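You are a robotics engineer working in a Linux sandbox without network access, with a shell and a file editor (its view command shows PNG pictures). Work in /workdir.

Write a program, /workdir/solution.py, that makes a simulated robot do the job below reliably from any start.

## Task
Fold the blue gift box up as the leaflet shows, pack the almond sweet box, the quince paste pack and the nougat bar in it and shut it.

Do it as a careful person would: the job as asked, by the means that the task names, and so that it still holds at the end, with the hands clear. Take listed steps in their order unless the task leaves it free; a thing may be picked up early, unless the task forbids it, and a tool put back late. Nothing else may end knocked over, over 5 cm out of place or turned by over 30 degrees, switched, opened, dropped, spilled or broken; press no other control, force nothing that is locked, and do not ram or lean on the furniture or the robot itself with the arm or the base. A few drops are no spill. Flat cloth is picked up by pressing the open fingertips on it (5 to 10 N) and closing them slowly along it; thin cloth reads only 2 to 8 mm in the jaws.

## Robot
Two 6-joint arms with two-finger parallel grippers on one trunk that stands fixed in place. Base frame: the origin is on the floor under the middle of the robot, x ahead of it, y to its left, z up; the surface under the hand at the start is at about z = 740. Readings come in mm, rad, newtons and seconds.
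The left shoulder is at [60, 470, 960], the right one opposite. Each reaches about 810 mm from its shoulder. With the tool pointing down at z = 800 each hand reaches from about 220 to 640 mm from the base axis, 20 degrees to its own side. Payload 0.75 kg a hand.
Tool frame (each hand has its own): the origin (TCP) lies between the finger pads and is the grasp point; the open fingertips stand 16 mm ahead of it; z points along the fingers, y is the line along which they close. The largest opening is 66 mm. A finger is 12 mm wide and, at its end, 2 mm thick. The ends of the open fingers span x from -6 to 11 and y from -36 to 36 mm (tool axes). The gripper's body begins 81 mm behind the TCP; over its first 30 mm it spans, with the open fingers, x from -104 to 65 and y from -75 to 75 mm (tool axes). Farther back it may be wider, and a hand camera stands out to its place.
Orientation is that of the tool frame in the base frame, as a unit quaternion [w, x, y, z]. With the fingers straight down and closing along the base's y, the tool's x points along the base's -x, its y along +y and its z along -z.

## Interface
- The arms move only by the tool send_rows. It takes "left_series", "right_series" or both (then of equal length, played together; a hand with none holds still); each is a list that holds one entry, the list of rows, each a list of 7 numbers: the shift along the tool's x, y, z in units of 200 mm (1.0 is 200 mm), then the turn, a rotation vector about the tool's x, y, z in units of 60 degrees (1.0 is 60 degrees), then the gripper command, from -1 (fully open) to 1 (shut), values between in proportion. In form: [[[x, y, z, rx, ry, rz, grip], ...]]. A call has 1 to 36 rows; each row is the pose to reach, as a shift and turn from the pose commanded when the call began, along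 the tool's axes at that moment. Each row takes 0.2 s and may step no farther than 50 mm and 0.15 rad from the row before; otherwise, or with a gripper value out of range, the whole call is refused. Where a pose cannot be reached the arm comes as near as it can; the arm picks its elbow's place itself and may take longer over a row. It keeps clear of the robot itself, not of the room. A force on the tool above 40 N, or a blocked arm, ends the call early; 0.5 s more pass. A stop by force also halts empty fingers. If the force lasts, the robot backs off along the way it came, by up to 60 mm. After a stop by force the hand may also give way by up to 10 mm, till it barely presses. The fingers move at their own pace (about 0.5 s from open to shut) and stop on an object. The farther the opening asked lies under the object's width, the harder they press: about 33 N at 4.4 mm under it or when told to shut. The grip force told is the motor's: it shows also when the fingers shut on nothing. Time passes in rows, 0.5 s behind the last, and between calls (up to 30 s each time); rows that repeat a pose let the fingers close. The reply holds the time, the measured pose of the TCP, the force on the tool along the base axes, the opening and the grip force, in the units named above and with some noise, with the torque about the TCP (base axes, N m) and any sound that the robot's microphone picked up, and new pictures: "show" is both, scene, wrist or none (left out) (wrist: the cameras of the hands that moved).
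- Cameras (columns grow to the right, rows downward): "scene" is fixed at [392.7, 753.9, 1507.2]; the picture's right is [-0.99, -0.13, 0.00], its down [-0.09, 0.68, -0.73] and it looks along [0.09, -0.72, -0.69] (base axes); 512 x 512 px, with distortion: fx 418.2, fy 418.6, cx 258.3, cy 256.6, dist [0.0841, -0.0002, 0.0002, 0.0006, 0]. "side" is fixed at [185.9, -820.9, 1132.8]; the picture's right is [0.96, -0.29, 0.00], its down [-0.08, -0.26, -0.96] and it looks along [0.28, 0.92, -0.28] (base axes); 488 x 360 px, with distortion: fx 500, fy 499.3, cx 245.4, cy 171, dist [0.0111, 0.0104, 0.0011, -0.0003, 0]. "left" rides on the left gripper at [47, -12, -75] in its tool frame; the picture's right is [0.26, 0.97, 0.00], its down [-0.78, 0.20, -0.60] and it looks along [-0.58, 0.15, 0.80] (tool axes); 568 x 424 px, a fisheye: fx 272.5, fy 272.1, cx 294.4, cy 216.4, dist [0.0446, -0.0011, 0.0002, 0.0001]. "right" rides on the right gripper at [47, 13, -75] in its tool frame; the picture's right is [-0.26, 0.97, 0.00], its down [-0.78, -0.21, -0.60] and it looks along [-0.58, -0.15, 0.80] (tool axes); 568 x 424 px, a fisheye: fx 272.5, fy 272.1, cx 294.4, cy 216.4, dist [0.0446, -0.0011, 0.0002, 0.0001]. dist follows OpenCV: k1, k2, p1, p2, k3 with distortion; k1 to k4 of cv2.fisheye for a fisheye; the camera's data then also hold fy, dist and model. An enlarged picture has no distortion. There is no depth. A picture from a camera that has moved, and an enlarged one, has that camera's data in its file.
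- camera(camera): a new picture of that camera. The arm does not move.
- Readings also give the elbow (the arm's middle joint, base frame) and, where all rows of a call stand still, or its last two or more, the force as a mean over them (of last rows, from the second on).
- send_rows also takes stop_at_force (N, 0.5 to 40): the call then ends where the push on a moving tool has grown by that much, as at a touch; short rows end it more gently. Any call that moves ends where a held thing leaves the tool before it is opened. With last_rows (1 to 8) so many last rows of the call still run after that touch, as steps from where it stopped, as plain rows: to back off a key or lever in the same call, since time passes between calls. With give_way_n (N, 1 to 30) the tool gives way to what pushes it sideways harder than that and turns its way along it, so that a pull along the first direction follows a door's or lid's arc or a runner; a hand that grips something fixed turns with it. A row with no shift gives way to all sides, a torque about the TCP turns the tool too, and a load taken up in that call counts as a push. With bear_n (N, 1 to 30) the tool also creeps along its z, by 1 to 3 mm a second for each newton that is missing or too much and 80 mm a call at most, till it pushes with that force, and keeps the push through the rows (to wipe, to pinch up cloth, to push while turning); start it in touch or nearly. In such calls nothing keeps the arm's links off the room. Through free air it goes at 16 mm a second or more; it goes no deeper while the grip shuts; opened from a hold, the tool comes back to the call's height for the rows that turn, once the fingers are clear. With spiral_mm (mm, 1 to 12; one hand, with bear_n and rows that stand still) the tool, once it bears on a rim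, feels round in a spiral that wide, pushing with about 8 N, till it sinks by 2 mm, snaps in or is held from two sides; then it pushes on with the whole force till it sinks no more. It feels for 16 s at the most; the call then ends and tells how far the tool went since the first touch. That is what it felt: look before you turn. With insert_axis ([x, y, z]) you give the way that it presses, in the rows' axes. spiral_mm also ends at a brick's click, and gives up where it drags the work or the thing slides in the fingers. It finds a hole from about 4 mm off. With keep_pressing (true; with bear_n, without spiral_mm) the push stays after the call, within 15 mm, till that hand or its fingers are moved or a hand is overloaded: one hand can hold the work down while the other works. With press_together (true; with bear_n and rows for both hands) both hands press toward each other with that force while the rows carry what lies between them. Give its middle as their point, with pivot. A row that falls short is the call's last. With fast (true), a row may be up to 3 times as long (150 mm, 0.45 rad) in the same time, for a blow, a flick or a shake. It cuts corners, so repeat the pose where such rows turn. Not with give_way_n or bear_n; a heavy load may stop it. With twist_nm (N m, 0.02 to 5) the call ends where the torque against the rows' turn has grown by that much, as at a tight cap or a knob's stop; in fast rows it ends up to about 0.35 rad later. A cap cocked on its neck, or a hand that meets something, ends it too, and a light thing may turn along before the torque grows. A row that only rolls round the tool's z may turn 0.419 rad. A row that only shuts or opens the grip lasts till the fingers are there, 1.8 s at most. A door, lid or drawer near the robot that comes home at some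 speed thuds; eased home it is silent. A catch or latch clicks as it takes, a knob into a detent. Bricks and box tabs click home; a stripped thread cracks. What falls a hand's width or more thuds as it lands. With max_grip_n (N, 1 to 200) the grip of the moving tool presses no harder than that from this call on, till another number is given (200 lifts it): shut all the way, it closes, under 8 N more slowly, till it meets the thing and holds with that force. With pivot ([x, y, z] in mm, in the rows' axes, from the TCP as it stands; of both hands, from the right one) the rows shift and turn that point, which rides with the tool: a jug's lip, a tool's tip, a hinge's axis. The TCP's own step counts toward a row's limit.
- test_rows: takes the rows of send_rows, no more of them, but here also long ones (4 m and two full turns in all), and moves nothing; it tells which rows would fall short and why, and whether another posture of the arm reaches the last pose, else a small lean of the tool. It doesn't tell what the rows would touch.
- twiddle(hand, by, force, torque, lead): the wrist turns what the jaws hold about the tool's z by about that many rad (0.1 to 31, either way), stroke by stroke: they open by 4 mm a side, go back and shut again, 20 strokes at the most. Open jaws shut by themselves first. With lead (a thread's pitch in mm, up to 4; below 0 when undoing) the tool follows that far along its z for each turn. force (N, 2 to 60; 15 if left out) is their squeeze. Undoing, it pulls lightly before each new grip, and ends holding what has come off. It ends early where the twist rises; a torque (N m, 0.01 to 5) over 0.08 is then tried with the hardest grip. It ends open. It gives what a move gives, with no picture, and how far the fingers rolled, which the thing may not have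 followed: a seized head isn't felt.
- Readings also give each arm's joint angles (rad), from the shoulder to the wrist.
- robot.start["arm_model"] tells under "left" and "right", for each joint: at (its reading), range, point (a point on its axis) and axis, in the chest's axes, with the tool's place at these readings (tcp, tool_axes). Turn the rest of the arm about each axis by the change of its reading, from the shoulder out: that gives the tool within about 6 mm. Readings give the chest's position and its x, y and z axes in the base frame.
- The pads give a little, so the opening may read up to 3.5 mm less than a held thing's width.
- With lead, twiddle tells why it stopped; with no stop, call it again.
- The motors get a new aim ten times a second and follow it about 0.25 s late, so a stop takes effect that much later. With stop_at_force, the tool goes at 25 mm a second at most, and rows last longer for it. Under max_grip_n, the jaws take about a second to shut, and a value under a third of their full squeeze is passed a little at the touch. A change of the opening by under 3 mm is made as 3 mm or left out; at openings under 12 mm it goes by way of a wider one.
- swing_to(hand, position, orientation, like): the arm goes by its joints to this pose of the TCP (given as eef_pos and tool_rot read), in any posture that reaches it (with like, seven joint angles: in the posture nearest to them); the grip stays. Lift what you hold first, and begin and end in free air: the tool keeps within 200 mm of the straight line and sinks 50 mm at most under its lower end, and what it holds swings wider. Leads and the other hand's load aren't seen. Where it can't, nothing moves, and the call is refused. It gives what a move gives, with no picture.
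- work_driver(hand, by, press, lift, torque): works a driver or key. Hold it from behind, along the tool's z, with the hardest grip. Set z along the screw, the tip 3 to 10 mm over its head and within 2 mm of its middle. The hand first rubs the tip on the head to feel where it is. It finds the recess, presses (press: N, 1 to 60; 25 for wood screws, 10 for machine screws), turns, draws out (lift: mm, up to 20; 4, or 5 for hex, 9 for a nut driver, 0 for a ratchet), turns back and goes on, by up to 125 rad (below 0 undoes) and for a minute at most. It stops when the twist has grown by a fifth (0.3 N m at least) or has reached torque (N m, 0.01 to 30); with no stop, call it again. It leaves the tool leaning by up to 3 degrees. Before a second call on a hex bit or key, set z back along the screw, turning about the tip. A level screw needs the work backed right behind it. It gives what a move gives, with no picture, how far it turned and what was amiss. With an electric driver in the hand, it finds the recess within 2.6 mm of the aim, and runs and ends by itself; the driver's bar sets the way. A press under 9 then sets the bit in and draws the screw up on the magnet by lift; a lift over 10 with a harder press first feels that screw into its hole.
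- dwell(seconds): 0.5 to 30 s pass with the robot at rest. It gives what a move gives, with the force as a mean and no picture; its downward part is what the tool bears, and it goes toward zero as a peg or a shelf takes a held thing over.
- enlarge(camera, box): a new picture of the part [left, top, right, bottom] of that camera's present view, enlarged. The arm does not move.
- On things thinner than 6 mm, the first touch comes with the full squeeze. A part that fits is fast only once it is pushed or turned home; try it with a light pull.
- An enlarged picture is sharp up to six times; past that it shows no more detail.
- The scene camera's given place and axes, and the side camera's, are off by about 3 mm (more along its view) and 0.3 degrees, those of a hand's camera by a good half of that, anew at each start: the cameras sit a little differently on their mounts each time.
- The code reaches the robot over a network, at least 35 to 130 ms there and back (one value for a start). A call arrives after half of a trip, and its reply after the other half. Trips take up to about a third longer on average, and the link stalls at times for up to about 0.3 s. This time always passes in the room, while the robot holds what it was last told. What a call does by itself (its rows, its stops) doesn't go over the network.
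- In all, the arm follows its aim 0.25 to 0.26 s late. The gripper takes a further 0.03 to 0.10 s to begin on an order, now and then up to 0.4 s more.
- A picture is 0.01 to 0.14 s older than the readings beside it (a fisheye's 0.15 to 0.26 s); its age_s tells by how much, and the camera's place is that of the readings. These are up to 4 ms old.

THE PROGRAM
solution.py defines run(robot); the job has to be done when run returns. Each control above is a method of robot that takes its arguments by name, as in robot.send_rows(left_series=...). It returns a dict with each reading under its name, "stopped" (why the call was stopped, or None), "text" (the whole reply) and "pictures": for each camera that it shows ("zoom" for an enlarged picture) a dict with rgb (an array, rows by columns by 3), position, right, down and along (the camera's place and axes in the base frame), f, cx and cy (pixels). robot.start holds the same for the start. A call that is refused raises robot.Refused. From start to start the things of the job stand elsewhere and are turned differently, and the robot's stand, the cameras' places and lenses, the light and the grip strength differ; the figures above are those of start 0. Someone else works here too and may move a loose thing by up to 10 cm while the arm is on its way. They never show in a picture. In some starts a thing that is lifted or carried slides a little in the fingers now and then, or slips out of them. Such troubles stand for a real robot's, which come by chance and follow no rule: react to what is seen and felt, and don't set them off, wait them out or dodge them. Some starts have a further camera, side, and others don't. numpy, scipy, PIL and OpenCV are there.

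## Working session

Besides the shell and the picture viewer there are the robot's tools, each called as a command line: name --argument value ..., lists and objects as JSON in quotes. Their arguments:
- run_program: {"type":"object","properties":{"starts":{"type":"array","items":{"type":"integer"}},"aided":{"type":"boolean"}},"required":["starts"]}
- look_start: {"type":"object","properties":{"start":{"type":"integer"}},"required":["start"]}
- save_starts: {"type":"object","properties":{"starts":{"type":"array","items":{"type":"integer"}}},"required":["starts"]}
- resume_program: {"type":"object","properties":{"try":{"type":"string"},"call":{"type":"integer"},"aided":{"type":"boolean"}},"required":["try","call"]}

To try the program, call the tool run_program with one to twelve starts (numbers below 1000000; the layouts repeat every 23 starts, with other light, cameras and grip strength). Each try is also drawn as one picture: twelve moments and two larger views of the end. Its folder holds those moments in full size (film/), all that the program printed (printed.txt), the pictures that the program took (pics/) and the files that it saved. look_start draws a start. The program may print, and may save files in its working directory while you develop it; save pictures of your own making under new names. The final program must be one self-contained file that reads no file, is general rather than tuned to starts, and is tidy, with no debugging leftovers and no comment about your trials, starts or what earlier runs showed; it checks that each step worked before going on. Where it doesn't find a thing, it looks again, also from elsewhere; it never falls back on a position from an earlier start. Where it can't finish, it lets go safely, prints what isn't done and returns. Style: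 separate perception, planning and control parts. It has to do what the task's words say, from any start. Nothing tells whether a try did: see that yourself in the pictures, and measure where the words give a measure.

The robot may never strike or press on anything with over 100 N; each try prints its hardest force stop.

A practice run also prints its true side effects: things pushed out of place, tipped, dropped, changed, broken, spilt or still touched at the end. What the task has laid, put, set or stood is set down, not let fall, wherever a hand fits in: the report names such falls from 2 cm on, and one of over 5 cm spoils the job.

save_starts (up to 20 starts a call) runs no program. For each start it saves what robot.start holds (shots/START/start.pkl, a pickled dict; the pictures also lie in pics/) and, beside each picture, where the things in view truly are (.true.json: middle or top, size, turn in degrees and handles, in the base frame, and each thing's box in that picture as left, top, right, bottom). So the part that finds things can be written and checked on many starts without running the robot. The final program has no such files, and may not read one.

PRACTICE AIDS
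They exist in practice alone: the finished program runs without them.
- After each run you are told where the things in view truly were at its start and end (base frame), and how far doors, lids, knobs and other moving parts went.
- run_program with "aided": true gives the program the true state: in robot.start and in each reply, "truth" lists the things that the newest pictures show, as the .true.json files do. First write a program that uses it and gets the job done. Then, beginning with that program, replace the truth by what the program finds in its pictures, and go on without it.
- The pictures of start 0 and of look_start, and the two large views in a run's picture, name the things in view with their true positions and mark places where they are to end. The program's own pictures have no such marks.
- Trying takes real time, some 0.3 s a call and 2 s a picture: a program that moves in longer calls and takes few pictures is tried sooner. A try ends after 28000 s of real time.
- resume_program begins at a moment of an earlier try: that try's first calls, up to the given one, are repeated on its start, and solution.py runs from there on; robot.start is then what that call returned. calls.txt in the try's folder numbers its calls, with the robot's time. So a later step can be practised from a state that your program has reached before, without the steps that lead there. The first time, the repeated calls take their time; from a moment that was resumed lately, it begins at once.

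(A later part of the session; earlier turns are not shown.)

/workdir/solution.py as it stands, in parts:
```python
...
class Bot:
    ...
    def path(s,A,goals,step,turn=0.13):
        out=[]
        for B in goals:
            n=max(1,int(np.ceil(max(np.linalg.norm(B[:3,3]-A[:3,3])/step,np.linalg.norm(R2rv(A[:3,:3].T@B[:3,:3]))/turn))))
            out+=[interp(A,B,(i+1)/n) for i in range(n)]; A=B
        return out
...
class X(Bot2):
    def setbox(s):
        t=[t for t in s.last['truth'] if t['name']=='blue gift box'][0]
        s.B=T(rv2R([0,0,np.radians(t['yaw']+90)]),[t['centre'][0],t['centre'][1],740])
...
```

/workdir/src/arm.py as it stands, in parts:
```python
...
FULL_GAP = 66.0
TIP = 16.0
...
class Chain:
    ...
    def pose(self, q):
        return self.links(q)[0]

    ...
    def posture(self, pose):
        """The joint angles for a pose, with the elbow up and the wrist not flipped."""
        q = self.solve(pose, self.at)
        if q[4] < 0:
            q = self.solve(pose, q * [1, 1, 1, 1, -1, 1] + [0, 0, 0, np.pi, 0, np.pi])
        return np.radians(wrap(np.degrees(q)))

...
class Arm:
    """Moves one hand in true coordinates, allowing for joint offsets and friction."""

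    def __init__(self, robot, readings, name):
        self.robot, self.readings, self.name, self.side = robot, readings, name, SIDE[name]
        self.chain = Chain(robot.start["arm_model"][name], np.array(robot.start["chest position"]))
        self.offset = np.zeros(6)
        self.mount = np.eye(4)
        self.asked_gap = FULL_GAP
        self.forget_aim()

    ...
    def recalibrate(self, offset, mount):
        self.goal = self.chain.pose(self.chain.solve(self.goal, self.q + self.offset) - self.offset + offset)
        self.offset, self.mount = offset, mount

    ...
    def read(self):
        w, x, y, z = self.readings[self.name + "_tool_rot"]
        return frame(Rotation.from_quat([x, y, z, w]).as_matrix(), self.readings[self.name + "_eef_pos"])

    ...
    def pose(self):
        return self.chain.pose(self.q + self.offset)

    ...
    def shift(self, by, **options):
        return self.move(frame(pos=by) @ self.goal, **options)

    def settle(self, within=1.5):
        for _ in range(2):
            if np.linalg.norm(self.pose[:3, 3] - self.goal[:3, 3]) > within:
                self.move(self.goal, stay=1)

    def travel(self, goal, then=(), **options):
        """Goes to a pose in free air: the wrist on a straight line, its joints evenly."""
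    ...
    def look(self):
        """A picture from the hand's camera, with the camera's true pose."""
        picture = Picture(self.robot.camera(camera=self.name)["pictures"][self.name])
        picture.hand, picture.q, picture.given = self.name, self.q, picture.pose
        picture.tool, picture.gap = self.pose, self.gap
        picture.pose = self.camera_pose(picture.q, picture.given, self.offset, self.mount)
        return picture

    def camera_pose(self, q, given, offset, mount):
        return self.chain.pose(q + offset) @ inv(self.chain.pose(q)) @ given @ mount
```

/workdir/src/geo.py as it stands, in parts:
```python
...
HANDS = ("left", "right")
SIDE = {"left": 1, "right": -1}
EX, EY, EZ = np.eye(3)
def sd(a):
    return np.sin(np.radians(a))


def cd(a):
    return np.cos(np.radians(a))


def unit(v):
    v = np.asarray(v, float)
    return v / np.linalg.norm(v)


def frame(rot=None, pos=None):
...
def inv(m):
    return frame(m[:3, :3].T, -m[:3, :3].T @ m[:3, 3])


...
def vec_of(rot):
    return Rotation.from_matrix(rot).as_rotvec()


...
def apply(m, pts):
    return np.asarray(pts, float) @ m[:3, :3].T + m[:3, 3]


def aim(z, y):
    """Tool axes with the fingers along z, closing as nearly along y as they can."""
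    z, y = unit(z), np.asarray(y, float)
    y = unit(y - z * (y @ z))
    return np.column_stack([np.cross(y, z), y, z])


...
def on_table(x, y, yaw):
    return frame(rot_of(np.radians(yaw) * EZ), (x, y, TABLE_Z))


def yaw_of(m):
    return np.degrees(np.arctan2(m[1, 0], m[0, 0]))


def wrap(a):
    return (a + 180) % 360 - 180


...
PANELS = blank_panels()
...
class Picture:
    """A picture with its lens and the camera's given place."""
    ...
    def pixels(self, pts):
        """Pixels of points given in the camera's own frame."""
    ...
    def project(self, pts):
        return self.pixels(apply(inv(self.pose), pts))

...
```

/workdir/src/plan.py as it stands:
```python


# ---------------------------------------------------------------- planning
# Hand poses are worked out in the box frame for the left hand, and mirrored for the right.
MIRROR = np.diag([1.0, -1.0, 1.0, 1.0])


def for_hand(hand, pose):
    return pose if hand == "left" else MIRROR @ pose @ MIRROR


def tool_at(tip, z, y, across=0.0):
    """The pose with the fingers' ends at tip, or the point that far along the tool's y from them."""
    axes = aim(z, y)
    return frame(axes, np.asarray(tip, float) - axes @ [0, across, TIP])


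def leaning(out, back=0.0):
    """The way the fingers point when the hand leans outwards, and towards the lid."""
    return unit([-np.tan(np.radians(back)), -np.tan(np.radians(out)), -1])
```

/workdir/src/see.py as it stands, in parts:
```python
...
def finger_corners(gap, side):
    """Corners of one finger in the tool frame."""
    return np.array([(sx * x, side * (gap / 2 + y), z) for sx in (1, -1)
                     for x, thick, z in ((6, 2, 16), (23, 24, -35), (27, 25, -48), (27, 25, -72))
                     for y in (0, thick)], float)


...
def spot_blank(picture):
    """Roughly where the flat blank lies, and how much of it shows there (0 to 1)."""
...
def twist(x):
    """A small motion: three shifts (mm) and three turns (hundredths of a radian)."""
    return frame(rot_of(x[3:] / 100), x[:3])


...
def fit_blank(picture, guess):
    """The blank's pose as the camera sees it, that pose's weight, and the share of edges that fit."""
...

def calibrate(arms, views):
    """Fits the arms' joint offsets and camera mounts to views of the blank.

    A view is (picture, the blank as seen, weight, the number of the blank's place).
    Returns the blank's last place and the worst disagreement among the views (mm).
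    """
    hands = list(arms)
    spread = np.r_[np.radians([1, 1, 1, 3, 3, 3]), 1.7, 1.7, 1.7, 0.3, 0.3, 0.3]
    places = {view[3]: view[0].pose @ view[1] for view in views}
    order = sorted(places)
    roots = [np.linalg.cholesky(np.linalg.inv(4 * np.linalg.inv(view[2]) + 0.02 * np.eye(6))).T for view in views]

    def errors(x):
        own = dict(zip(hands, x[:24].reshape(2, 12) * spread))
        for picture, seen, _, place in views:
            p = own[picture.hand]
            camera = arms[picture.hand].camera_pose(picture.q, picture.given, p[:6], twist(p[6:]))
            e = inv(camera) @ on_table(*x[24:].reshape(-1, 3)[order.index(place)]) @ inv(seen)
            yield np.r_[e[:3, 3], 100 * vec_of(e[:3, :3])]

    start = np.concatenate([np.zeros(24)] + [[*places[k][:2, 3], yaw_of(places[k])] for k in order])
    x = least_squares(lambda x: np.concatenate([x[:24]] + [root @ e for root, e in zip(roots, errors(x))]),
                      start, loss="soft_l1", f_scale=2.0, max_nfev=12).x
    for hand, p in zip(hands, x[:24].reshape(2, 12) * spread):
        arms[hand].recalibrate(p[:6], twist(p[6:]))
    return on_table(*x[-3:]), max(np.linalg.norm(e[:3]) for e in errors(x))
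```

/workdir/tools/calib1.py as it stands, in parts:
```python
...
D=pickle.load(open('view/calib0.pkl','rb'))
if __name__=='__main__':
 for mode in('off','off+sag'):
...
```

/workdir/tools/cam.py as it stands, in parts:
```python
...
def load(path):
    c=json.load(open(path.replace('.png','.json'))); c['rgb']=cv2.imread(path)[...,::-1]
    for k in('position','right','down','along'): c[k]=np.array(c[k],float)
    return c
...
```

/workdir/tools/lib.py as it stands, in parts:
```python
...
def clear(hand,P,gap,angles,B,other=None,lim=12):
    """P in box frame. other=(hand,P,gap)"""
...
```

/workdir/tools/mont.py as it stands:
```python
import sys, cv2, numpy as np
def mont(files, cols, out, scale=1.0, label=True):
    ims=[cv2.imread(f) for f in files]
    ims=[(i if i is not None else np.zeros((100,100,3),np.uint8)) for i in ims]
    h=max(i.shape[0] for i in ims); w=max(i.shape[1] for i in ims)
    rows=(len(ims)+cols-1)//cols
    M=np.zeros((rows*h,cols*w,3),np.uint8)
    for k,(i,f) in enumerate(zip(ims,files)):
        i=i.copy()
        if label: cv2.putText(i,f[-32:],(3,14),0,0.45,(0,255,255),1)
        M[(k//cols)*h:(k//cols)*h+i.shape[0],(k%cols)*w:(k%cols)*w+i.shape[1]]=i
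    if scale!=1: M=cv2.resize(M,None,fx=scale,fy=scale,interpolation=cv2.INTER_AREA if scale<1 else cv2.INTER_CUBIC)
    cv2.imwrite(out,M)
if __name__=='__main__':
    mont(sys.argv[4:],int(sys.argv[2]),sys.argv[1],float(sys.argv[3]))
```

```bash
cd /workdir; cat >> src/plan.py <<'EOF'


def rolled(out, back, roll):
    """Tool axes for a leaning hand; roll 0 closes across the box, its camera on the near side."""
    return aim(leaning(out, back), [-sd(roll), cd(roll), 0])


def viewing(axes, target, distance):
    """The pose with these tool axes from which the camera sees target clear of the fingers."""
    return frame(axes, np.asarray(target, float) - axes @ (distance * unit([-0.36, 0.1, 0.93]) + [47, -12, -75]))


def parked(hand):
    return for_hand(hand, frame(rolled(0, 0, 0), [300, 400, 1040]))


# (lean outwards, lean away from the robot, roll, distance) of the views that calibrate a hand.
SURVEY = {"left": [(0, 0, 0, 300), (35, 0, 0, 210), (30, 20, -50, 220), (0, -25, -90, 210),
                   (0, -20, 20, 220), (40, 0, 90, 230), (10, -10, 110, 200)],
          "right": [(25, 0, 0, 280), (45, 0, 0, 210), (35, 10, -50, 220), (30, -20, -90, 210),
                    (20, -25, 20, 220), (45, 0, 90, 230), (25, -10, 110, 200)]}
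EOF
cat > src/job.py <<'EOF'


# ---------------------------------------------------------------- the job
class Job:
    def __init__(self, robot):
        self.robot, self.readings = robot, dict(robot.start)
        self.arms = {hand: Arm(robot, self.readings, hand) for hand in HANDS}
        self.left, self.right = self.arms["left"], self.arms["right"]
        self.box = on_table(350, 150, 0)
        self.angles = {}

    def at(self, arm, pose):
        """A pose planned for the left hand in the box frame, as that arm has to take it."""
        return self.box @ for_hand(arm.name, pose)

    def park(self, arm):
        rise = max(0, 960 - arm.goal[2, 3])
        if rise:
            arm.shift(rise * EZ)
        arm.travel(parked(arm.name), gap=FULL_GAP)

    def survey(self):
        """Finds the blank, and calibrates both hands on it."""
        views = []
        self.park(self.right)
        for arm in (self.left, self.right):
            for out, back, roll, distance in SURVEY[arm.name]:
                spot = apply(self.box, [30, 0, 0]) if views else self.box[:3, 3]
                spot = spot * [1, arm.side, 1] + [0, 20 if arm is self.left else 90, 0]
                arm.travel(for_hand(arm.name, viewing(rolled(out, back, roll), spot, distance)))
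                picture = arm.look()
                seen, weight, share = fit_blank(picture, spot_blank(picture)[0])
                if share > 0.6:
                    views.append((picture, seen, weight, 0))
                    if len(views) == 1:
                        found = picture.pose @ seen
                        self.box = on_table(*found[:2, 3], yaw_of(found))
            self.park(arm)
        self.box, worst = calibrate(self.arms, views)
        note("views", len(views), "worst", worst, self.box[:2, 3], yaw_of(self.box))
EOF
cat > src/dev.py <<'EOF'


# ================================================================ DEV
import pickle, base64, time, traceback
np.set_printoptions(precision=1, suppress=True, linewidth=200)
def note(*a): print(*[round(float(x),1) if isinstance(x,(float,np.floating)) else x for x in a])
class Proxy:
    def __init__(s, r, n=0): s.r=r; s.n=n; s.start=r.start; s.Refused=r.Refused; s.last=r.start; s.trace=False; s.job=None
    def __getattr__(s, k):
        f=getattr(s.r,k)
        def g(**kw):
            s.n+=1; out=f(**kw)
            if 'truth' in out: s.last=out
            for l in out['text'].split('\n'):
                if any(w in l.lower() for w in('sound','click','heard','thud','short','buckl')): print('   !',s.n,l[:150])
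            if out.get('stopped'): print('   stop',s.n,out['stopped'][:90])
            return out
        return g
def short(n): return ''.join(w[0] for w in n.split()).upper() if ' ' in n else n
TN={'front wall':'front','back wall':'back','wall top':'rim','outer wall':'outer','inner wall':'inner','lid wing':'wing','tuck flap':'tuck'}
def truth_angles(j):
    o={}
    for t in j.robot.last.get('truth',[]):
        if 'now' in t:
            n=t['name'].replace('blue gift box ','')
            for a,b in TN.items(): n=n.replace(a,b)
            o[n]=t['now']
    return o
def truth_box(j):
    T={t['name']:t for t in j.robot.last.get('truth',[])}; t=T.get('blue gift box')
    if t is None: return None,0
    ax=[(np.degrees(np.arctan2(T[k]['axis'][1],T[k]['axis'][0]))+d) for k,d in(('blue gift box front wall',-90),('blue gift box back wall',90),('blue gift box left outer wall',0)) if k in T]
    y=t['yaw']+90; y=y+np.mean([wrap(a-y) for a in ax]) if ax else y
    return on_table(t['centre'][0],t['centre'][1],y),t['tilt']
def sync(j):
    B,_=truth_box(j); j.box=j.G@B; j.angles.update({k:v for k,v in truth_angles(j).items() if k in PANELS})
def say(j,arm,tag='',across=0):
    B,tilt=truth_box(j); A=truth_angles(j); d=inv(j.box)@getattr(j,'G',np.eye(4))@B if B is not None else np.eye(4)
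    print(f'#{j.robot.n}',tag,arm.name[0],apply(inv(j.box)@arm.pose,[0,across*arm.side*arm.gap/2,TIP]),'F',(j.box[:3,:3].T@arm.force).round(0).astype(int),'g%.0f'%arm.gap,
          'dB',np.r_[d[:2,3],yaw_of(d)].round(0).astype(int),'t%.0f'%tilt if tilt else '',' '.join(f'{short(k)}={v:.0f}' for k,v in sorted(A.items()) if abs(v)>1.5))
def save(j,name):
    st={k:v for k,v in j.__dict__.items() if k not in('robot','readings','arms','left','right')}
    arms={h:{k:v for k,v in a.__dict__.items() if k not in('robot','readings','chain')} for h,a in j.arms.items()}
    start={k:j.robot.start[k] for k in('arm_model','chest position')}
    pickle.dump((j.robot.n,st,arms,start,{k:v for k,v in j.readings.items() if k not in('pictures','truth','text')}),open(f'state_{name}.pkl','wb'))
    print(f'== saved {name} at call {j.robot.n} t={j.readings["time_s"]}')
def shot(j,cam='side',c=(0,0,50),r=170):
    d=j.cams.get(cam) or j.cams['scene']; cam=cam if cam in j.cams else 'scene'; p=Picture(d); x,y=p.project(apply(j.box,c)); k=p.focal[0]*r/np.linalg.norm(apply(j.box,c)-p.pose[:3,3]); w,h=p.size
    j.robot.enlarge(camera=cam,box=[int(max(0,x-k)),int(max(0,y-k*h/w)),int(min(w,x+k)),int(min(h,y+k*h/w))])
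def begin(robot):
    if STATE is None:
        j=Job(Proxy(robot)); j.cams={k:{**v,'rgb':np.zeros(v['rgb'].shape[:2]+(0,))} for k,v in robot.start['pictures'].items() if k in('scene','side')}; return j
    n,st,arms,start,rd=pickle.loads(base64.b64decode(STATE)); p=Proxy(robot,n); p.start={**rd,**robot.start,**start}
    j=Job(p); j.__dict__.update(st)
    for h in arms: j.arms[h].__dict__.update(arms[h])
    return j
def run(robot):
    j=begin(robot)
    try: experiment(j)
    except Exception: print(traceback.format_exc()[-900:])
EOF
cat > mk.sh <<'EOF'
#!/bin/sh
# mk.sh experiment.py [state.pkl]
cd /workdir; cat src/geo.py src/see.py src/arm.py src/plan.py src/job.py src/dev.py > solution.py
if [ -n "$2" ]; then echo "STATE='$(base64 -w0 $2)'" >> solution.py; python3 -c "import pickle,sys;print('resume call',pickle.load(open('$2','rb'))[0])"; else echo "STATE=None" >> solution.py; fi
cat $1 >> solution.py; python3 -m py_compile solution.py
EOF
mkdir -p x; cat > x/e1.py <<'EOF'
def experiment(j):
    j.survey(); B,_=truth_box(j); j.G=j.box@inv(B); note('truth',B[:2,3],yaw_of(B))
    for a in j.arms.values(): print(a.name,np.degrees(a.offset),a.mount[:3,3])
    save(j,'survey')
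    for a in j.arms.values():
        for out,roll,v in((10,0,50),(40,90,70),(25,-90,60)):
            P=j.at(a,tool_at([0,v,3],leaning(out+(15 if a.side<0 and out<20 else 0)),rolled(out,0,roll)[:,1]))
            a.travel(frame(pos=[0,0,60])@P,then=[frame(pos=[0,0,10])@P],gap=0); a.settle(); say(j,a,'above')
            a.shift([0,0,-16],step=4,free=False,stay=1); say(j,a,'down 6')
            a.shift([0,0,66])
        j.park(a)
EOF
sh mk.sh x/e1.py
cat > /tmp/d2.py <<'EOF'
import sys; sys.path.insert(0,'/workdir/tools')
from lib import *
for c in ((290,30),(430,274),(377,130),(300,250)):
  for h in HANDS:
    for out,back,roll,d in SURVEY[h]:
        spot=np.array([c[0]+30,c[1]*SIDE[h]+(20 if h=='left' else 90),740])
        s=clear(h,inv(on_table(0,0,0))@for_hand(h,viewing(rolled(out,back,roll),spot,d)),66,{},on_table(0,0,0))
        if 'UNR' in s or '/' in s or c==(377,130): print(c,h,out,back,roll,s)
EOF
python3 /tmp/d2.py
```

```text
(290, 30) left 0 -25 -90 q[ 73  23 105 -32  49   4] r414 rail/plat 6
(290, 30) left 10 -10 110 UNREACH q[ 60  27  94  -5  46 174] r455 
(290, 30) right 30 -20 -90 q[ 56  12 136 160   2 172] r283 rail/plat 24
(290, 30) right 20 -25 20 q[ 73  15 121 -45  24 127] r346 rail/plat 19 cam/plat 10
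(430, 274) right 25 0 0 UNREACH q[56 68  9 13 83 56] r606 
(430, 274) right 35 10 -50 UNREACH q[47 86  9 29 84 -6] r606 
(430, 274) right 20 -25 20 UNREACH q[ 67  63  32 -16  59  88] r596 
(430, 274) right 45 0 90 UNREACH q[ 47  70  21  35  58 127] r604 
(430, 274) right 25 -10 110 UNREACH q[ 56  74   9   6  71 166] r606 
(377, 130) left 0 0 0 q[50 19 87  0 74 50] r479 
(377, 130) left 35 0 0 q[ 24  18 120  54  40 -18] r353 
(377, 130) left 30 20 -50 q[ 19  30  97  37  67 -53] r446 
(377, 130) left 0 -25 -90 q[ 55  16 118 -35  37  -8] r362 
(377, 130) left 0 -20 20 q[ 58  20 107 -24  45  93] r407 
(377, 130) left 40 0 90 q[ 20  20 112  55  48  71] r386 
(377, 130) left 10 -10 110 q[ 43  23 101   1  42 153] r431 
(377, 130) right 25 0 0 q[51 26 85 20 51 41] r485 
(377, 130) right 45 0 0 q[ 42  33 100  71  34 -15] r431 
(377, 130) right 35 10 -50 q[ 40  37  87  45  49 -44] r479 
(377, 130) right 30 -20 -90 q[ 54  29 105  10  12 -40] r414 
(377, 130) right 20 -25 20 q[ 66  33  90 -26  33 101] r470 
(377, 130) right 45 0 90 q[40 34 90 59 39 87] r467 
(377, 130) right 25 -10 110 q[ 52  39  76  12  40 154] r511 
(300, 250) left 0 -25 -90 q[ 54  -5 148 -44  29   1] r223 rail/plat 15
(300, 250) right 20 -25 20 q[ 78  51  56 -25  52 106] r560 cam/plat 19
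(300, 250) right 25 -10 110 UNREACH q[ 66  53  49   2  52 175] r574 
```

```bash
cd /workdir; python3 - <<'EOF'
p='/workdir/src/job.py'; s=open(p).read()
s=s.replace('''                spot = apply(self.box, [30, 0, 0]) if views else self.box[:3, 3]
                spot = spot * [1, arm.side, 1] + [0, 20 if arm is self.left else 90, 0]
''','''                y = np.clip(self.box[1, 3] + 20, 140, 220) if arm is self.left else -np.clip(self.box[1, 3] - 90, 0, 50)
                spot = [385, y, TABLE_Z]
''')
open(p,'w').write(s)
p='/workdir/src/plan.py'; s=open(p).read()
s=s.replace("(30, -20, -90, 210)","(12, -15, -90, 210)").replace("(25, -10, 110, 200)","(25, -10, 100, 200)")
open(p,'w').write(s)
EOF
sh mk.sh x/e1.py
```

```text
(no output)
```

run_program --starts '[0,7]' --aided true

```text
start 0: the program ran to its end; ended at 135 s after 66 calls; force stops 0; side effects: none; picture: runs/016_start0/film.png
truly, at the start (base frame, mm): blue gift box middle [377.0, 130.0, 741.0], turned -90.0 degrees; almond sweet box middle [588.0, -241.0, 761.0], turned -126.0 degrees; blue gift box inside top [381.0, 130.0, 743.0], turned -90.0 degrees; quince paste pack middle [520.0, -186.0, 761.0], turned -135.0 degrees; nougat bar middle [457.0, -137.0, 762.0], turned -125.0 degrees; blue gift box front wall middle [289.0, 129.0, 741.0], turned to 0.0 degrees (shut 90.0, open 0.0); blue gift box left front ear middle [289.0, 239.0, 741.0], turned to -0.0 degrees (shut 90.0, open 0.0); blue gift box left outer wall middle [376.0, 250.0, 741.0], turned to -0.0 degrees (shut 90.0, open 0.0); blue gift box right front ear middle [291.0, 19.0, 741.0], turned to -0.0 degrees (shut 90.0, open 0.0); blue gift box back wall middle [465.0, 131.0, 741.0], turned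 to -0.0 degrees (shut 90.0, open 0.0); blue gift box right outer wall middle [378.0, 10.0, 741.0], turned to -0.0 degrees (shut 90.0, open 0.0); blue gift box left wall top middle [375.0, 285.0, 741.0], turned to 0.0 degrees (shut 90.0, open 0.0); blue gift box left back ear middle [462.0, 241.0, 741.0], turned to 0.0 degrees (shut 90.0, open 0.0); blue gift box right wall top middle [378.0, -25.0, 741.0], turned to 0.0 degrees (shut 90.0, open 0.0); blue gift box right back ear middle [464.0, 21.0, 741.0], turned to 0.0 degrees (shut 90.0, open 0.0); blue gift box left inner wall middle [375.0, 319.0, 741.0], turned to 0.0 degrees (shut 90.0, open 0.0)
truly, at the end (base frame, mm): blue gift box middle [386.0, 131.0, 742.0], turned -90.0 degrees; almond sweet box middle [588.0, -241.0, 761.0], turned -126.0 degrees; blue gift box inside top [390.0, 131.0, 743.0], turned -90.0 degrees; quince paste pack middle [520.0, -186.0, 761.0], turned -135.0 degrees; nougat bar middle [457.0, -137.0, 762.0], turned -125.0 degrees; blue gift box left inner wall middle [387.0, 321.0, 742.0], turned to -0.0 degrees (shut 90.0, open 0.0); blue gift box left wall top middle [387.0, 286.0, 742.0], turned to 0.0 degrees (shut 90.0, open 0.0); blue gift box left front ear middle [300.0, 242.0, 742.0], turned to 0.0 degrees (shut 90.0, open 0.0); blue gift box left outer wall middle [386.0, 251.0, 742.0], turned to 0.0 degrees (shut 90.0, open 0.0); blue gift box left back ear middle [473.0, 241.0, 742.0], turned to 0.0 degrees (shut 90.0, open 0.0); blue gift box front wall middle [298.0, 132.0, 742.0], turned to 0.1 degrees (shut 90.0, open 0.0); sweets board middle [524.0, -190.0, 746.0], turned -129.0 degrees; blue gift box left lid wing middle [561.0, 231.0, 742.0], turned to 0.0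 degrees (shut 90.0, open 0.0); blue gift box back wall middle [474.0, 131.0, 741.0], turned to -0.0 degrees (shut 90.0, open 0.0)
truly, parts that move: blue gift box front wall turns from 90 (shut) to 0 (open) degrees: 0 at the start, 0 to 0.1 on the way, 0.1 at the end; blue gift box left front ear turns from 90 (shut) to 0 (open) degrees: -0 at the start, -0 to -0 on the way, 0 at the end; blue gift box left outer wall turns from 90 (shut) to 0 (open) degrees: -0 at the start, -0 to -0 on the way, 0 at the end; blue gift box right front ear turns from 90 (shut) to 0 (open) degrees: -0 at the start, -0 to -0 on the way, 0 at the end; blue gift box back wall turns from 90 (shut) to 0 (open) degrees: -0 at the start, -0 to -0 on the way, -0 at the end; blue gift box right outer wall turns from 90 (shut) to 0 (open) degrees: -0 at the start, -0 to 0.1 on the way, 0 at the end; blue gift box left wall top turns from 90 (shut) to 0 (open) degrees: 0 at the start, 0 to 0 on the way, 0 at the end; blue gift box left back ear turns from 90 (shut) to 0 (open) degrees: 0 at the start, 0 to 0 on the way, 0 at the end
views 14 worst 5.7 [372.9 130.6] 0.9
truth [377. 130.] 0.6
left [-0.4 -0.7  0.8  0.6  0.8 -1.7] [-0.8  0.8 -1.1]
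right [-0.9 -0.7  0.8  2.4  0.7  2.5] [-1.1 -0.3 -1.7]
== saved survey at call 33 t=62.1
#36 above l [-0.4 50.4 11.5] F [ 3 -1 -2] g0 dB [0 0 0]  
#37 down 6 l [ 2.9 47.   5.2] F [-7  8 18] g0 dB [ 1 -2  0]  
#41 above l [-2.2 69.8 11.5] F [ 2 -1 -2] g0 dB [ 1 -2  0]  
#42 down 6 l [ 5.7 66.6  6.6] F [-7  5 15] g0 dB [ 4 -4 -1]  
#47 above l [-1.5 61.  11.4] F [ 2 -1 -1] g0 dB [ 3 -4 -1]  
#48 down 6 l [ 3.4 56.4  8.7] F [-9 10 22] g0 dB [ 5 -7 -1]  
#54 above r [  1.3 -47.8  16.9] F [ 6  7 -4] g0 dB [ 5 -6 -1]  
#55 down 6 r [  1.5 -47.7   4.9] F [ -6 -10   9] g0 dB [ 5 -4 -1]  
#58 above r [  0.8 -69.9  13.2] F [ 5  6 -4] g0 dB [ 5 -4 -1]  
#59 down 6 r [  2.  -68.4   6.1] F [-5 -7  9] g0 dB [ 7 -1 -1]  
#62 above r [ -0.9 -60.   12.9] F [1 1 2] g0 dB [ 7 -2 -1]  
#63 down 6 r [  1.9 -55.4   8.3] F [-5 -9 11] g0 dB [ 9  2 -1]

start 7: the program ran to its end; ended at 97 s after 49 calls; force stops 0; side effects: none; picture: runs/016_start7/film.png
truly, at the start (base frame, mm): blue gift box middle [398.0, 234.0, 741.0], turned -79.0 degrees; almond sweet box middle [513.0, -158.0, 761.0], turned -115.0 degrees; blue gift box inside top [402.0, 235.0, 743.0], turned -79.0 degrees; quince paste pack middle [436.0, -118.0, 761.0], turned -124.0 degrees; nougat bar middle [365.0, -81.0, 762.0], turned -114.0 degrees; blue gift box left back ear middle [463.0, 358.0, 741.0], turned to 0.0 degrees (shut 90.0, open 0.0); blue gift box left outer wall middle [376.0, 352.0, 741.0], turned to -0.0 degrees (shut 90.0, open 0.0); blue gift box back wall middle [485.0, 250.0, 741.0], turned to -0.0 degrees (shut 90.0, open 0.0); blue gift box left wall top middle [369.0, 386.0, 741.0], turned to 0.0 degrees (shut 90.0, open 0.0); blue gift box left inner wall middle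 [363.0, 420.0, 741.0], turned to 0.0 degrees (shut 90.0, open 0.0); blue gift box left front ear middle [292.0, 326.0, 741.0], turned to -0.0 degrees (shut 90.0, open 0.0); blue gift box left lid wing middle [551.0, 365.0, 741.0], turned to 0.0 degrees (shut 90.0, open 0.0); blue gift box front wall middle [312.0, 217.0, 741.0], turned to 0.0 degrees (shut 90.0, open 0.0); blue gift box lid middle [569.0, 266.0, 741.0], turned to -0.0 degrees (shut 90.0, open 0.0); blue gift box right back ear middle [504.0, 142.0, 741.0], turned to 0.0 degrees (shut 90.0, open 0.0); blue gift box right outer wall middle [420.0, 116.0, 741.0], turned to -0.0 degrees (shut 90.0, open 0.0)
truly, at the end (base frame, mm): blue gift box middle [404.0, 229.0, 742.0], turned -79.0 degrees; almond sweet box middle [513.0, -158.0, 761.0], turned -115.0 degrees; blue gift box inside top [408.0, 230.0, 743.0], turned -79.0 degrees; quince paste pack middle [436.0, -118.0, 761.0], turned -124.0 degrees; nougat bar middle [365.0, -81.0, 762.0], turned -114.0 degrees; blue gift box left inner wall middle [369.0, 415.0, 742.0], turned to -0.0 degrees (shut 90.0, open 0.0); blue gift box left wall top middle [375.0, 382.0, 742.0], turned to -0.0 degrees (shut 90.0, open 0.0); blue gift box left front ear middle [298.0, 322.0, 742.0], turned to 0.0 degrees (shut 90.0, open 0.0); blue gift box left outer wall middle [382.0, 347.0, 742.0], turned to 0.0 degrees (shut 90.0, open 0.0); blue gift box left back ear middle [469.0, 354.0, 742.0], turned to 0.0 degrees (shut 90.0, open 0.0); blue gift box front wall middle [318.0, 213.0, 742.0], turned to 0.1 degrees (shut 90.0, open 0.0); blue gift box back wall middle [490.0, 246.0, 742.0], turned to -0.0 degrees (shut 90.0, open 0.0); blue gift box left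 lid wing middle [557.0, 360.0, 742.0], turned to 0.0 degrees (shut 90.0, open 0.0); blue gift box right front ear middle [339.0, 105.0, 742.0], turned to -0.0 degrees (shut 90.0, open 0.0); blue gift box lid middle [575.0, 262.0, 742.0], turned to 0.0 degrees (shut 90.0, open 0.0); sweets board middle [441.0, -120.0, 746.0], turned -118.0 degrees
truly, parts that move: blue gift box left back ear turns from 90 (shut) to 0 (open) degrees: 0 at the start, 0 to 0 on the way, 0 at the end; blue gift box left outer wall turns from 90 (shut) to 0 (open) degrees: -0 at the start, -0 to -0 on the way, 0 at the end; blue gift box back wall turns from 90 (shut) to 0 (open) degrees: -0 at the start, -0 to -0 on the way, -0 at the end; blue gift box left wall top turns from 90 (shut) to 0 (open) degrees: 0 at the start, 0 to 0 on the way, -0 at the end; blue gift box left inner wall turns from 90 (shut) to 0 (open) degrees: 0 at the start, 0 to 0 on the way, -0 at the end; blue gift box left front ear turns from 90 (shut) to 0 (open) degrees: -0 at the start, -0 to -0 on the way, 0 at the end; blue gift box left lid wing turns from 90 (shut) to 0 (open) degrees: 0 at the start, 0 to 0 on the way, 0 at the end; blue gift box front wall turns from 90 (shut) to 0 (open) degrees: 0 at the start, 0 to 0.1 on the way, 0.1 at the end
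views 12 worst 15.0 [390.9 229.5] 11.6
truth [398. 234.] 11.0
left [ 0.5 -0.5  0.5  0.9  0.8  0.7] [-0.1 -1.3 -1. ]
right [-0.  -2.8  3.3  4.2 -3.9  0.3] [-0.6  3.4 -2.5]
== saved survey at call 33 t=62.5
#35 above l [-0.2 48.6 12.7] F [2 0 2] g0 dB [0 0 0]  
#36 down 6 l [ 0.7 50.6  4. ] F [-6  5 23] g0 dB [0 0 0]  
#40 above l [ 0.3 70.  12.5] F [-3  2 -1] g0 dB [0 0 0]  
#41 down 6 l [ 3.2 66.1  5.7] F [-7  6 18] g0 dB [ 2 -2  0]  
#45 above l [-0.  59.9 12.6] F [-1  1  2] g0 dB [ 2 -2  0]  
#46 down 6 l [ 3.8 56.3  7.6] F [-11   9  27] g0 dB [ 5 -6 -1]  
Traceback (most recent call last):
  File "solution.py", line 692, in run
    try: experiment(j)
         ~~~~~~~~~~^^^
  File "solution.py", line 702, in experiment
    a.travel(frame(pos=[0,0,60])@P,then=[frame(pos=[0,0,10])@P],gap=0); a.settle(); say(j,a,'above')
    ~~~~~~~~^^^^^^^^^^^^^^^^^^^^^^^^^^^^^^^^^^^^^^^^^^^^^^^^^^^^^^^^^^
  File "solution.py", line 522, in travel
    raise Trouble(f"the {self.name} arm does not reach where it has to go")
<run_path>.Trouble: the right arm does not reach where it has to go
```

```bash
cd /workdir; python3 - <<'EOF'
import cv2,glob,numpy as np
rows=[]
for h in('left','right'):
    r=[]
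    for f in sorted(glob.glob(f'runs/016_start0/pics/*_{h}.png'))[1:3]+sorted(glob.glob(f'runs/016_start7/pics/*_{h}.png'))[2:3]:
        im=cv2.imread(f)[120:260,150:440].astype(float); r.append(cv2.resize((255*(im/255)**0.6).astype(np.uint8),None,fx=2.2,fy=2.2,interpolation=cv2.INTER_CUBIC))
    rows.append(np.hstack(r))
cv2.imwrite('view/a.png',np.vstack(rows))
EOF
python3 tools/mont.py view/b.png 5 0.6 $(ls runs/016_start7/pics/*_left.png | tail -7) $(ls runs/016_start7/pics/*_right.png | tail -7); ls -la --time-style=full-iso runs/016_start0/printed.txt runs/016_start7/printed.txt runs/016_start*/pics/005_left.png runs/016_start*/pics/003_left.png 2>/dev/null
```

```text
-rw-r--r-- 1 agent agent 371384 1970-01-01 00:00:00.000000000 +0000 runs/016_start0/pics/003_left.png
-rw-r--r-- 1 agent agent    955 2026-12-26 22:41:16.836682059 +0000 runs/016_start0/printed.txt
-rw-r--r-- 1 agent agent 332792 1970-01-01 00:00:00.000000000 +0000 runs/016_start7/pics/003_left.png
-rw-r--r-- 1 agent agent   1090 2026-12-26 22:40:32.271847008 +0000 runs/016_start7/printed.txt
```

View /workdir/view/a.png

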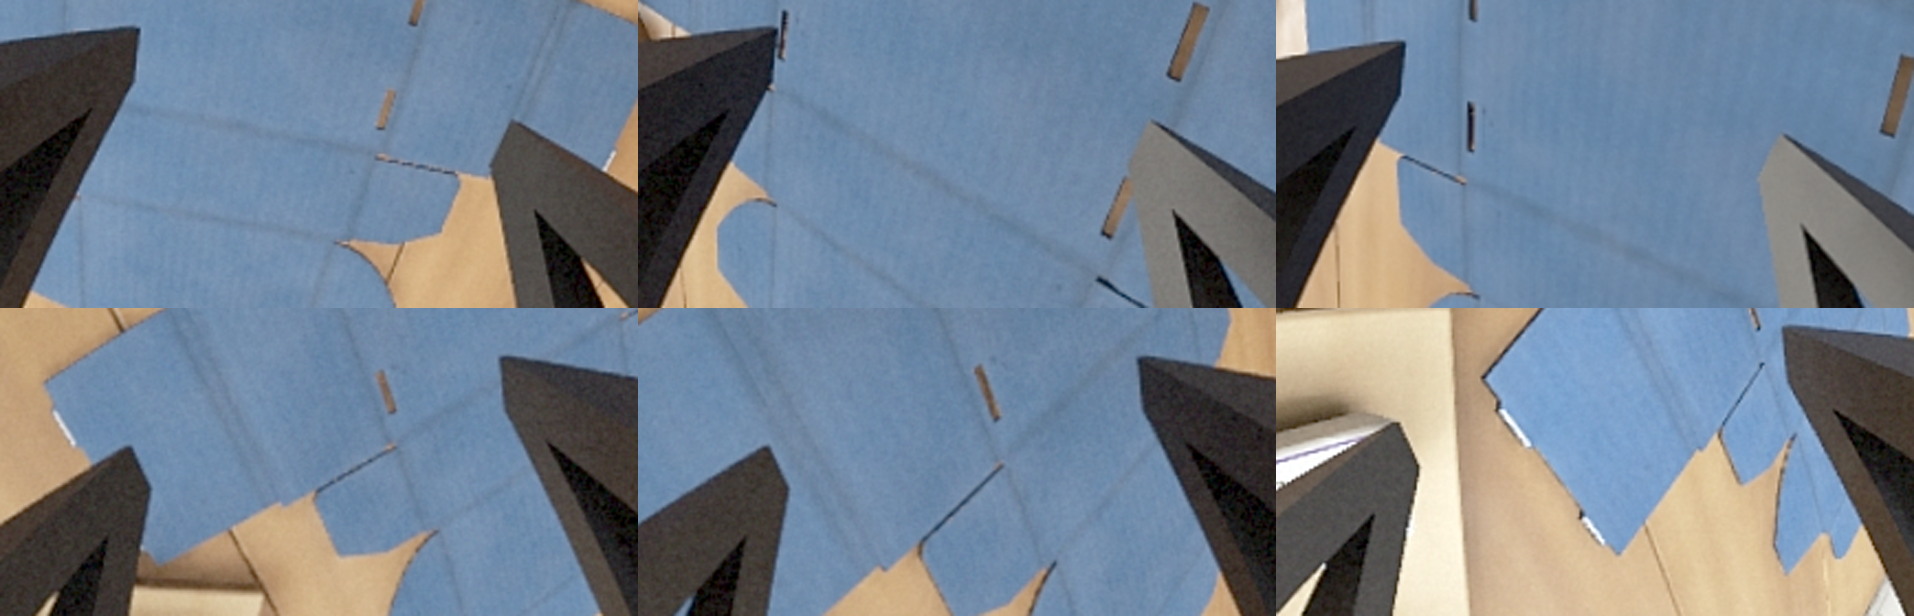

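View /workdir/view/b.png

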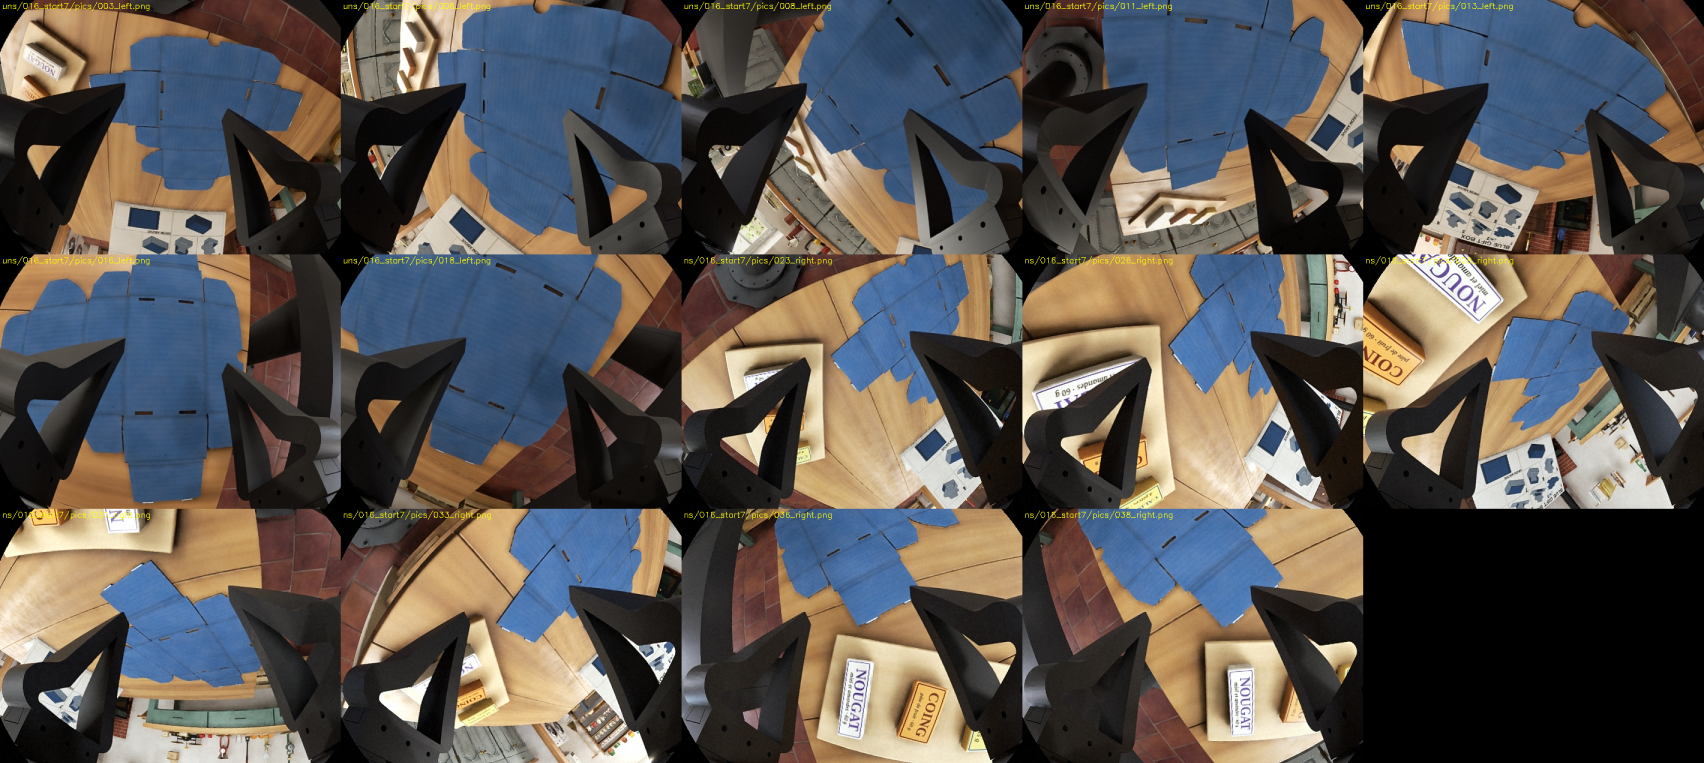

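```bash
cd /workdir; cat > /tmp/d3.py <<'EOF'
import sys; sys.path.insert(0,'/workdir/tools')
from lib import *
np.set_printoptions(precision=2)
def tip_pixel(img,px,side):
    x,y=px.round().astype(int); r=24
    w=cv2.resize(img[y-r:y+r+1,x-r:x+r+1],None,fx=4,fy=4,interpolation=cv2.INTER_CUBIC)
    _,m=cv2.threshold(w,0,1,cv2.THRESH_BINARY_INV+cv2.THRESH_OTSU)
    m=cv2.morphologyEx(m,cv2.MORPH_OPEN,np.ones((5,5),np.uint8))
    n,lab,st,_=cv2.connectedComponentsWithStats(m); ys,xs=np.nonzero(lab==1+np.argmax(st[1:,4]))
    s=-side*xs*0.6-ys; k=s>s.max()-3
    return np.array([xs[k].mean(),ys[k].mean()])/4-0.375+[x-r,y-r]
out={}
for s in range(23):
    st=pickle.load(open(f'/workdir/shots/{s}/start.pkl','rb'))
    for h in HANDS:
        p=Picture(st['pictures'][h]); w,x,y,z=st[h+'_tool_rot']; T=frame(Rotation.from_quat([x,y,z,w]).as_matrix(),st[h+'_eef_pos']); C=inv(T)@p.pose
        for side in(1,-1):
            g=p.pixels(apply(inv(C),[6,side*33,16])); px=tip_pixel(p.rgb.max(-1),g,side)
            r=least_squares(lambda v:p.pixels(apply(inv(C),[v[0],side*33,v[1]]))-px,[6,16]).x
            out.setdefault((h,side),[]).append(np.r_[px,px-g,r])
for k,v in out.items():
    v=np.array(v); print(k,'median',np.median(v,0),'std',v.std(0))
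print(C)
a=np.array(out['left',1])[:,2:4]; b=np.array(out['left',-1])[:,2:4]; print(np.c_[a,b].round(1))
EOF
python3 /tmp/d3.py
```

```text
('left', 1) median [381.05 176.7    2.98  -4.58   8.32  15.38] std [1.91 2.78 2.11 3.27 1.32 1.98]
('left', -1) median [209.74 134.57  -1.42  -7.27  10.14  13.03] std [2.31 2.87 2.41 3.41 2.27 4.01]
('right', 1) median [377.17 136.5    0.89  -4.9    7.88  14.08] std [ 8.91  8.2   8.47  8.21  5.85 14.39]
('right', -1) median [207.1  177.24  -2.89  -3.14   7.87  15.32] std [6.8  9.57 7.04 9.57 4.41 5.38]
[[ -0.26  -0.78  -0.57  47.59]
 [  0.97  -0.21  -0.15  12.01]
 [ -0.    -0.59   0.8  -76.15]
 [  0.     0.     0.     1.  ]]
[[  1.9  -8.1  -0.1 -10.4]
 [  3.3  -9.2  -3.  -11.9]
 [  3.   -6.5  -0.8  -8.7]
 [  7.9  -6.9  -2.6 -10.7]
 [  2.8  -1.9  -1.4  -3.6]
 [  4.3 -10.4   1.9 -12.7]
 [  3.4  -3.   -1.9  -5.3]
 [  1.4  -1.   -2.1  -3.5]
 [  4.5  -4.2  -0.9  -7.3]
 [  3.4   1.    5.5  -1.2]
 [  0.8 -10.3  -2.7 -13.1]
 [  2.1  -4.3  -4.2  -7.1]
 [  3.8  -2.3  -5.3  -5.5]
 [  5.8  -6.2   1.3  -8.8]
 [  1.3  -4.4  -2.8  -6.6]
 [  1.2  -4.6  -1.4  -7.3]
 [  0.9  -5.3   1.1  -5.6]
 [  5.2  -3.    1.2  -5.9]
 [  1.9  -0.   -5.   -2.5]
 [  7.3  -5.7   0.6  -8. ]
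 [ -0.2  -9.2  -3.4 -11.4]
 [ -0.3   0.8  -1.5  -0.9]
 [  3.1  -5.   -0.6  -7.6]]
```

```bash
cd /workdir; python3 - <<'EOF'
p='/workdir/src/see.py'; s=open(p).read()
s=s.replace('''def calibrate(arms, views):''','''def finger_tips(hand):
    """The corners of the open fingers that stand out in that hand's picture (tool frame)."""
    return np.array([[8.1, 33 * SIDE[hand], 15.3], [8.9, -33 * SIDE[hand], 13.7]])


def find_tips(pictures):
    """The pixels of finger_tips in pictures taken by one open hand."""
    image = np.median([p.rgb.max(-1) for p in pictures], axis=0).astype(np.uint8)
    first, r, out = pictures[0], 24, []
    for tip in finger_tips(first.hand):
        x, y = first.project(apply(first.tool, tip)).round().astype(int)
        patch = cv2.resize(image[y - r:y + r + 1, x - r:x + r + 1], None, fx=4, fy=4, interpolation=cv2.INTER_CUBIC)
        dark = cv2.threshold(patch, 0, 1, cv2.THRESH_BINARY_INV + cv2.THRESH_OTSU)[1]
        _, labels, stats, _ = cv2.connectedComponentsWithStats(
            cv2.morphologyEx(dark, cv2.MORPH_OPEN, np.ones((5, 5), np.uint8)))
        rows, cols = np.nonzero(labels == 1 + np.argmax(stats[1:, 4]))
        ahead = -0.6 * np.sign(tip[1]) * cols - rows
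        end = ahead > ahead.max() - 3
        out.append(np.array([cols[end].mean(), rows[end].mean()]) / 4 - 0.375 + [x - r, y - r])
    return np.array(out)


def calibrate(arms, views):''')
i=s.index('    hands = list(arms)')
s=s[:i]+'''    spread = np.r_[np.radians([1, 0.5, 0.5, 2.5, 2.5, 3]), 1.2, 1.2, 1.2, 0.3, 0.3, 0.3]
    places = {view[3]: view[0].pose @ view[1] for view in views}
    order = sorted(places)
    roots = [np.linalg.cholesky(np.linalg.inv(4 * np.linalg.inv(view[2]) + 0.02 * np.eye(6))).T for view in views]
    taken = {hand: [view[0] for view in views if view[0].hand == hand] for hand in HANDS}
    tips = {hand: find_tips(pictures) for hand, pictures in taken.items() if pictures}

    def errors(x):
        own = dict(zip(HANDS, x[:24].reshape(2, 12) * spread))
        for picture, seen, _, place in views:
            p = own[picture.hand]
            camera = arms[picture.hand].camera_pose(picture.q, picture.given, p[:6], twist(p[6:]))
            e = inv(camera) @ on_table(*x[24:].reshape(-1, 3)[order.index(place)]) @ inv(seen)
            yield np.r_[e[:3, 3], 100 * vec_of(e[:3, :3])]

    def misfit(x):
        out = [x[:24]] + [root @ e for root, e in zip(roots, errors(x))]
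        for hand, p in zip(HANDS, x[:24].reshape(2, 12) * spread):
            if hand in tips:
                px = taken[hand][0].pixels(apply(inv(for_hand(hand, CAMERA) @ twist(p[6:])), finger_tips(hand)))
                out.append((px - tips[hand]).ravel() / 0.6)
        return np.concatenate(out)

    start = np.concatenate([np.zeros(24)] + [[*places[k][:2, 3], yaw_of(places[k])] for k in order])
    x = least_squares(misfit, start, loss="cauchy", f_scale=3.0, max_nfev=20).x
    for hand, p in zip(HANDS, x[:24].reshape(2, 12) * spread):
        arms[hand].recalibrate(p[:6], twist(p[6:]))
    return on_table(*x[-3:]), [np.linalg.norm(root @ e) for root, e in zip(roots, errors(x))]
'''
s=s.replace("inv(for_hand(hand, CAMERA) @ twist(p[6:]))","inv(arms[hand].camera @ twist(p[6:]))")
s=s.replace('''np.array([(sx * x, side * (gap / 2 + y), z) for sx''','''np.array([(sx * x + (2.6 if z > 0 else 0), side * (gap / 2 + y), z) for sx''')
open(p,'w').write(s)
p='/workdir/src/arm.py'; s=open(p).read()
s=s.replace('''        self.mount = np.eye(4)
''','''        self.mount = np.eye(4)
        self.camera = inv(self.read) @ Picture(robot.start["pictures"][name]).pose
''')
open(p,'w').write(s)
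p='/workdir/src/dev.py'; s=open(p).read()
s=s.replace("start={k:j.robot.start[k] for k in('arm_model','chest position')}","start={k:j.robot.start[k] for k in('arm_model','chest position')}; start['pictures']={h:{**j.robot.start['pictures'][h],'rgb':np.zeros((424,568,0))} for h in HANDS}")
open(p,'w').write(s)
EOF
cat > tools/replay_cal.py <<'EOF'
import sys,glob,json; sys.path.insert(0,'/workdir/tools')
from lib import *
np.set_printoptions(precision=1)
def loadpic(f):
    c=json.load(open(f.replace('.png','.json'))); c['rgb']=cv2.imread(f)[...,::-1]; return Picture(c)
class R: pass
def fake(start):
    r=R(); r.start=pickle.load(open(f'/workdir/shots/{start%23}/start.pkl','rb')); rd=dict(r.start); return {h:Arm(r,rd,h) for h in HANDS}
if __name__=='__main__':
  for run in sys.argv[1:]:
    arms=fake(int(run.split('start')[1])); views=[]
    for f in sorted(glob.glob(f'/workdir/runs/{run}/pics/*_left.png')+glob.glob(f'/workdir/runs/{run}/pics/*_right.png'))[2:]:
        p=loadpic(f); p.hand='left' if 'left' in f else 'right'; a=arms[p.hand]; p.tool=p.pose@inv(a.camera); p.gap=66; p.given=p.pose; p.q=a.chain.posture(p.tool)
        B,sc=spot_blank(p); seen,w,sh=fit_blank(p,B)
        if sh>0.6: views.append((p,seen,w,0))
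        else: print('  bad',f[-14:],B[:2,3],yaw_of(B),sc,sh)
    box,res=calibrate(arms,views); print(run,box[:2,3],round(yaw_of(box),2),np.array(res))
    for a in arms.values(): print('   ',a.name,np.degrees(a.offset),a.mount[:3,3])
EOF
python3 tools/replay_cal.py 015_start0 016_start0 015_start18 016_start7
```

```text
015_start0 [374.6 130.8] 0.75 [1.  1.3 0.9 1.5 1.2 1.8 1.6 2.  1.8 1.9 1.3 1.7 1.8 1.4 1.6 1.5 1.2 1.1 2.6 2.8 3.1 2.8 1.8 2.3 2.2 2.  1.8 2.1 2.5 1.7 1.7 1.9 3.3 0.9 0.9 2.6]
    left [-0.6 -0.2  0.3  0.6  1.  -1.8] [-0.1  2.  -1.2]
    right [-1.  -0.3  0.1  2.2  1.   2.8] [ 0.3 -0.9 -2.4]
016_start0 [374.5 132.4] 0.16 [ 7.4 10.3  5.   9.6  2.5  6.5  8.   8.   2.2  4.1  8.6  7.4  5.5  7.1]
    left [-0.6 -0.5  0.5  0.5  0.9 -2.6] [-0.7  1.8 -1.4]
    right [-0.8 -0.6  0.7  2.5  0.7  3.2] [ 0.3 -1.5 -1.6]
015_start18 [346.8 142.6] 2.7 [2.  2.1 2.2 2.  1.2 1.4 1.6 2.5 2.5 2.3 1.2 1.4 1.4 2.1 2.4 2.8 1.8 1.8 1.9 2.  1.9 2.8 2.3 1.8 1.4 1.3 1.7 1.2 1.5 1.2 1.3 1.4 2.2 0.8 1.2 2. ]
    left [-0.1 -0.1 -0.1  0.4 -0.  -1.7] [ 1.2 -1.3  0.9]
    right [-0.7  0.1 -0.2  0.9  1.  -3.4] [-0.5  0.6 -1.8]
  bad /031_right.png [385. 145.] 21.0 0.37289574032738093 0.26406926406926406
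  bad /033_right.png [395. 195.] 21.0 0.36800902733344965 0.4479166666666667
016_start7 [396. 235.] 11.58 [ 3.1 11.2 15.5 13.2  3.3  7.   8.5  7.4 11.4  6.9  5.2  4. ]
    left [-0.4 -0.2  0.2  0.8  1.  -0.4] [ 0.5 -0.8 -0.7]
    right [-0.9 -1.6  2.   5.5 -2.7 -0.9] [-0.5  1.4  0.7]
```

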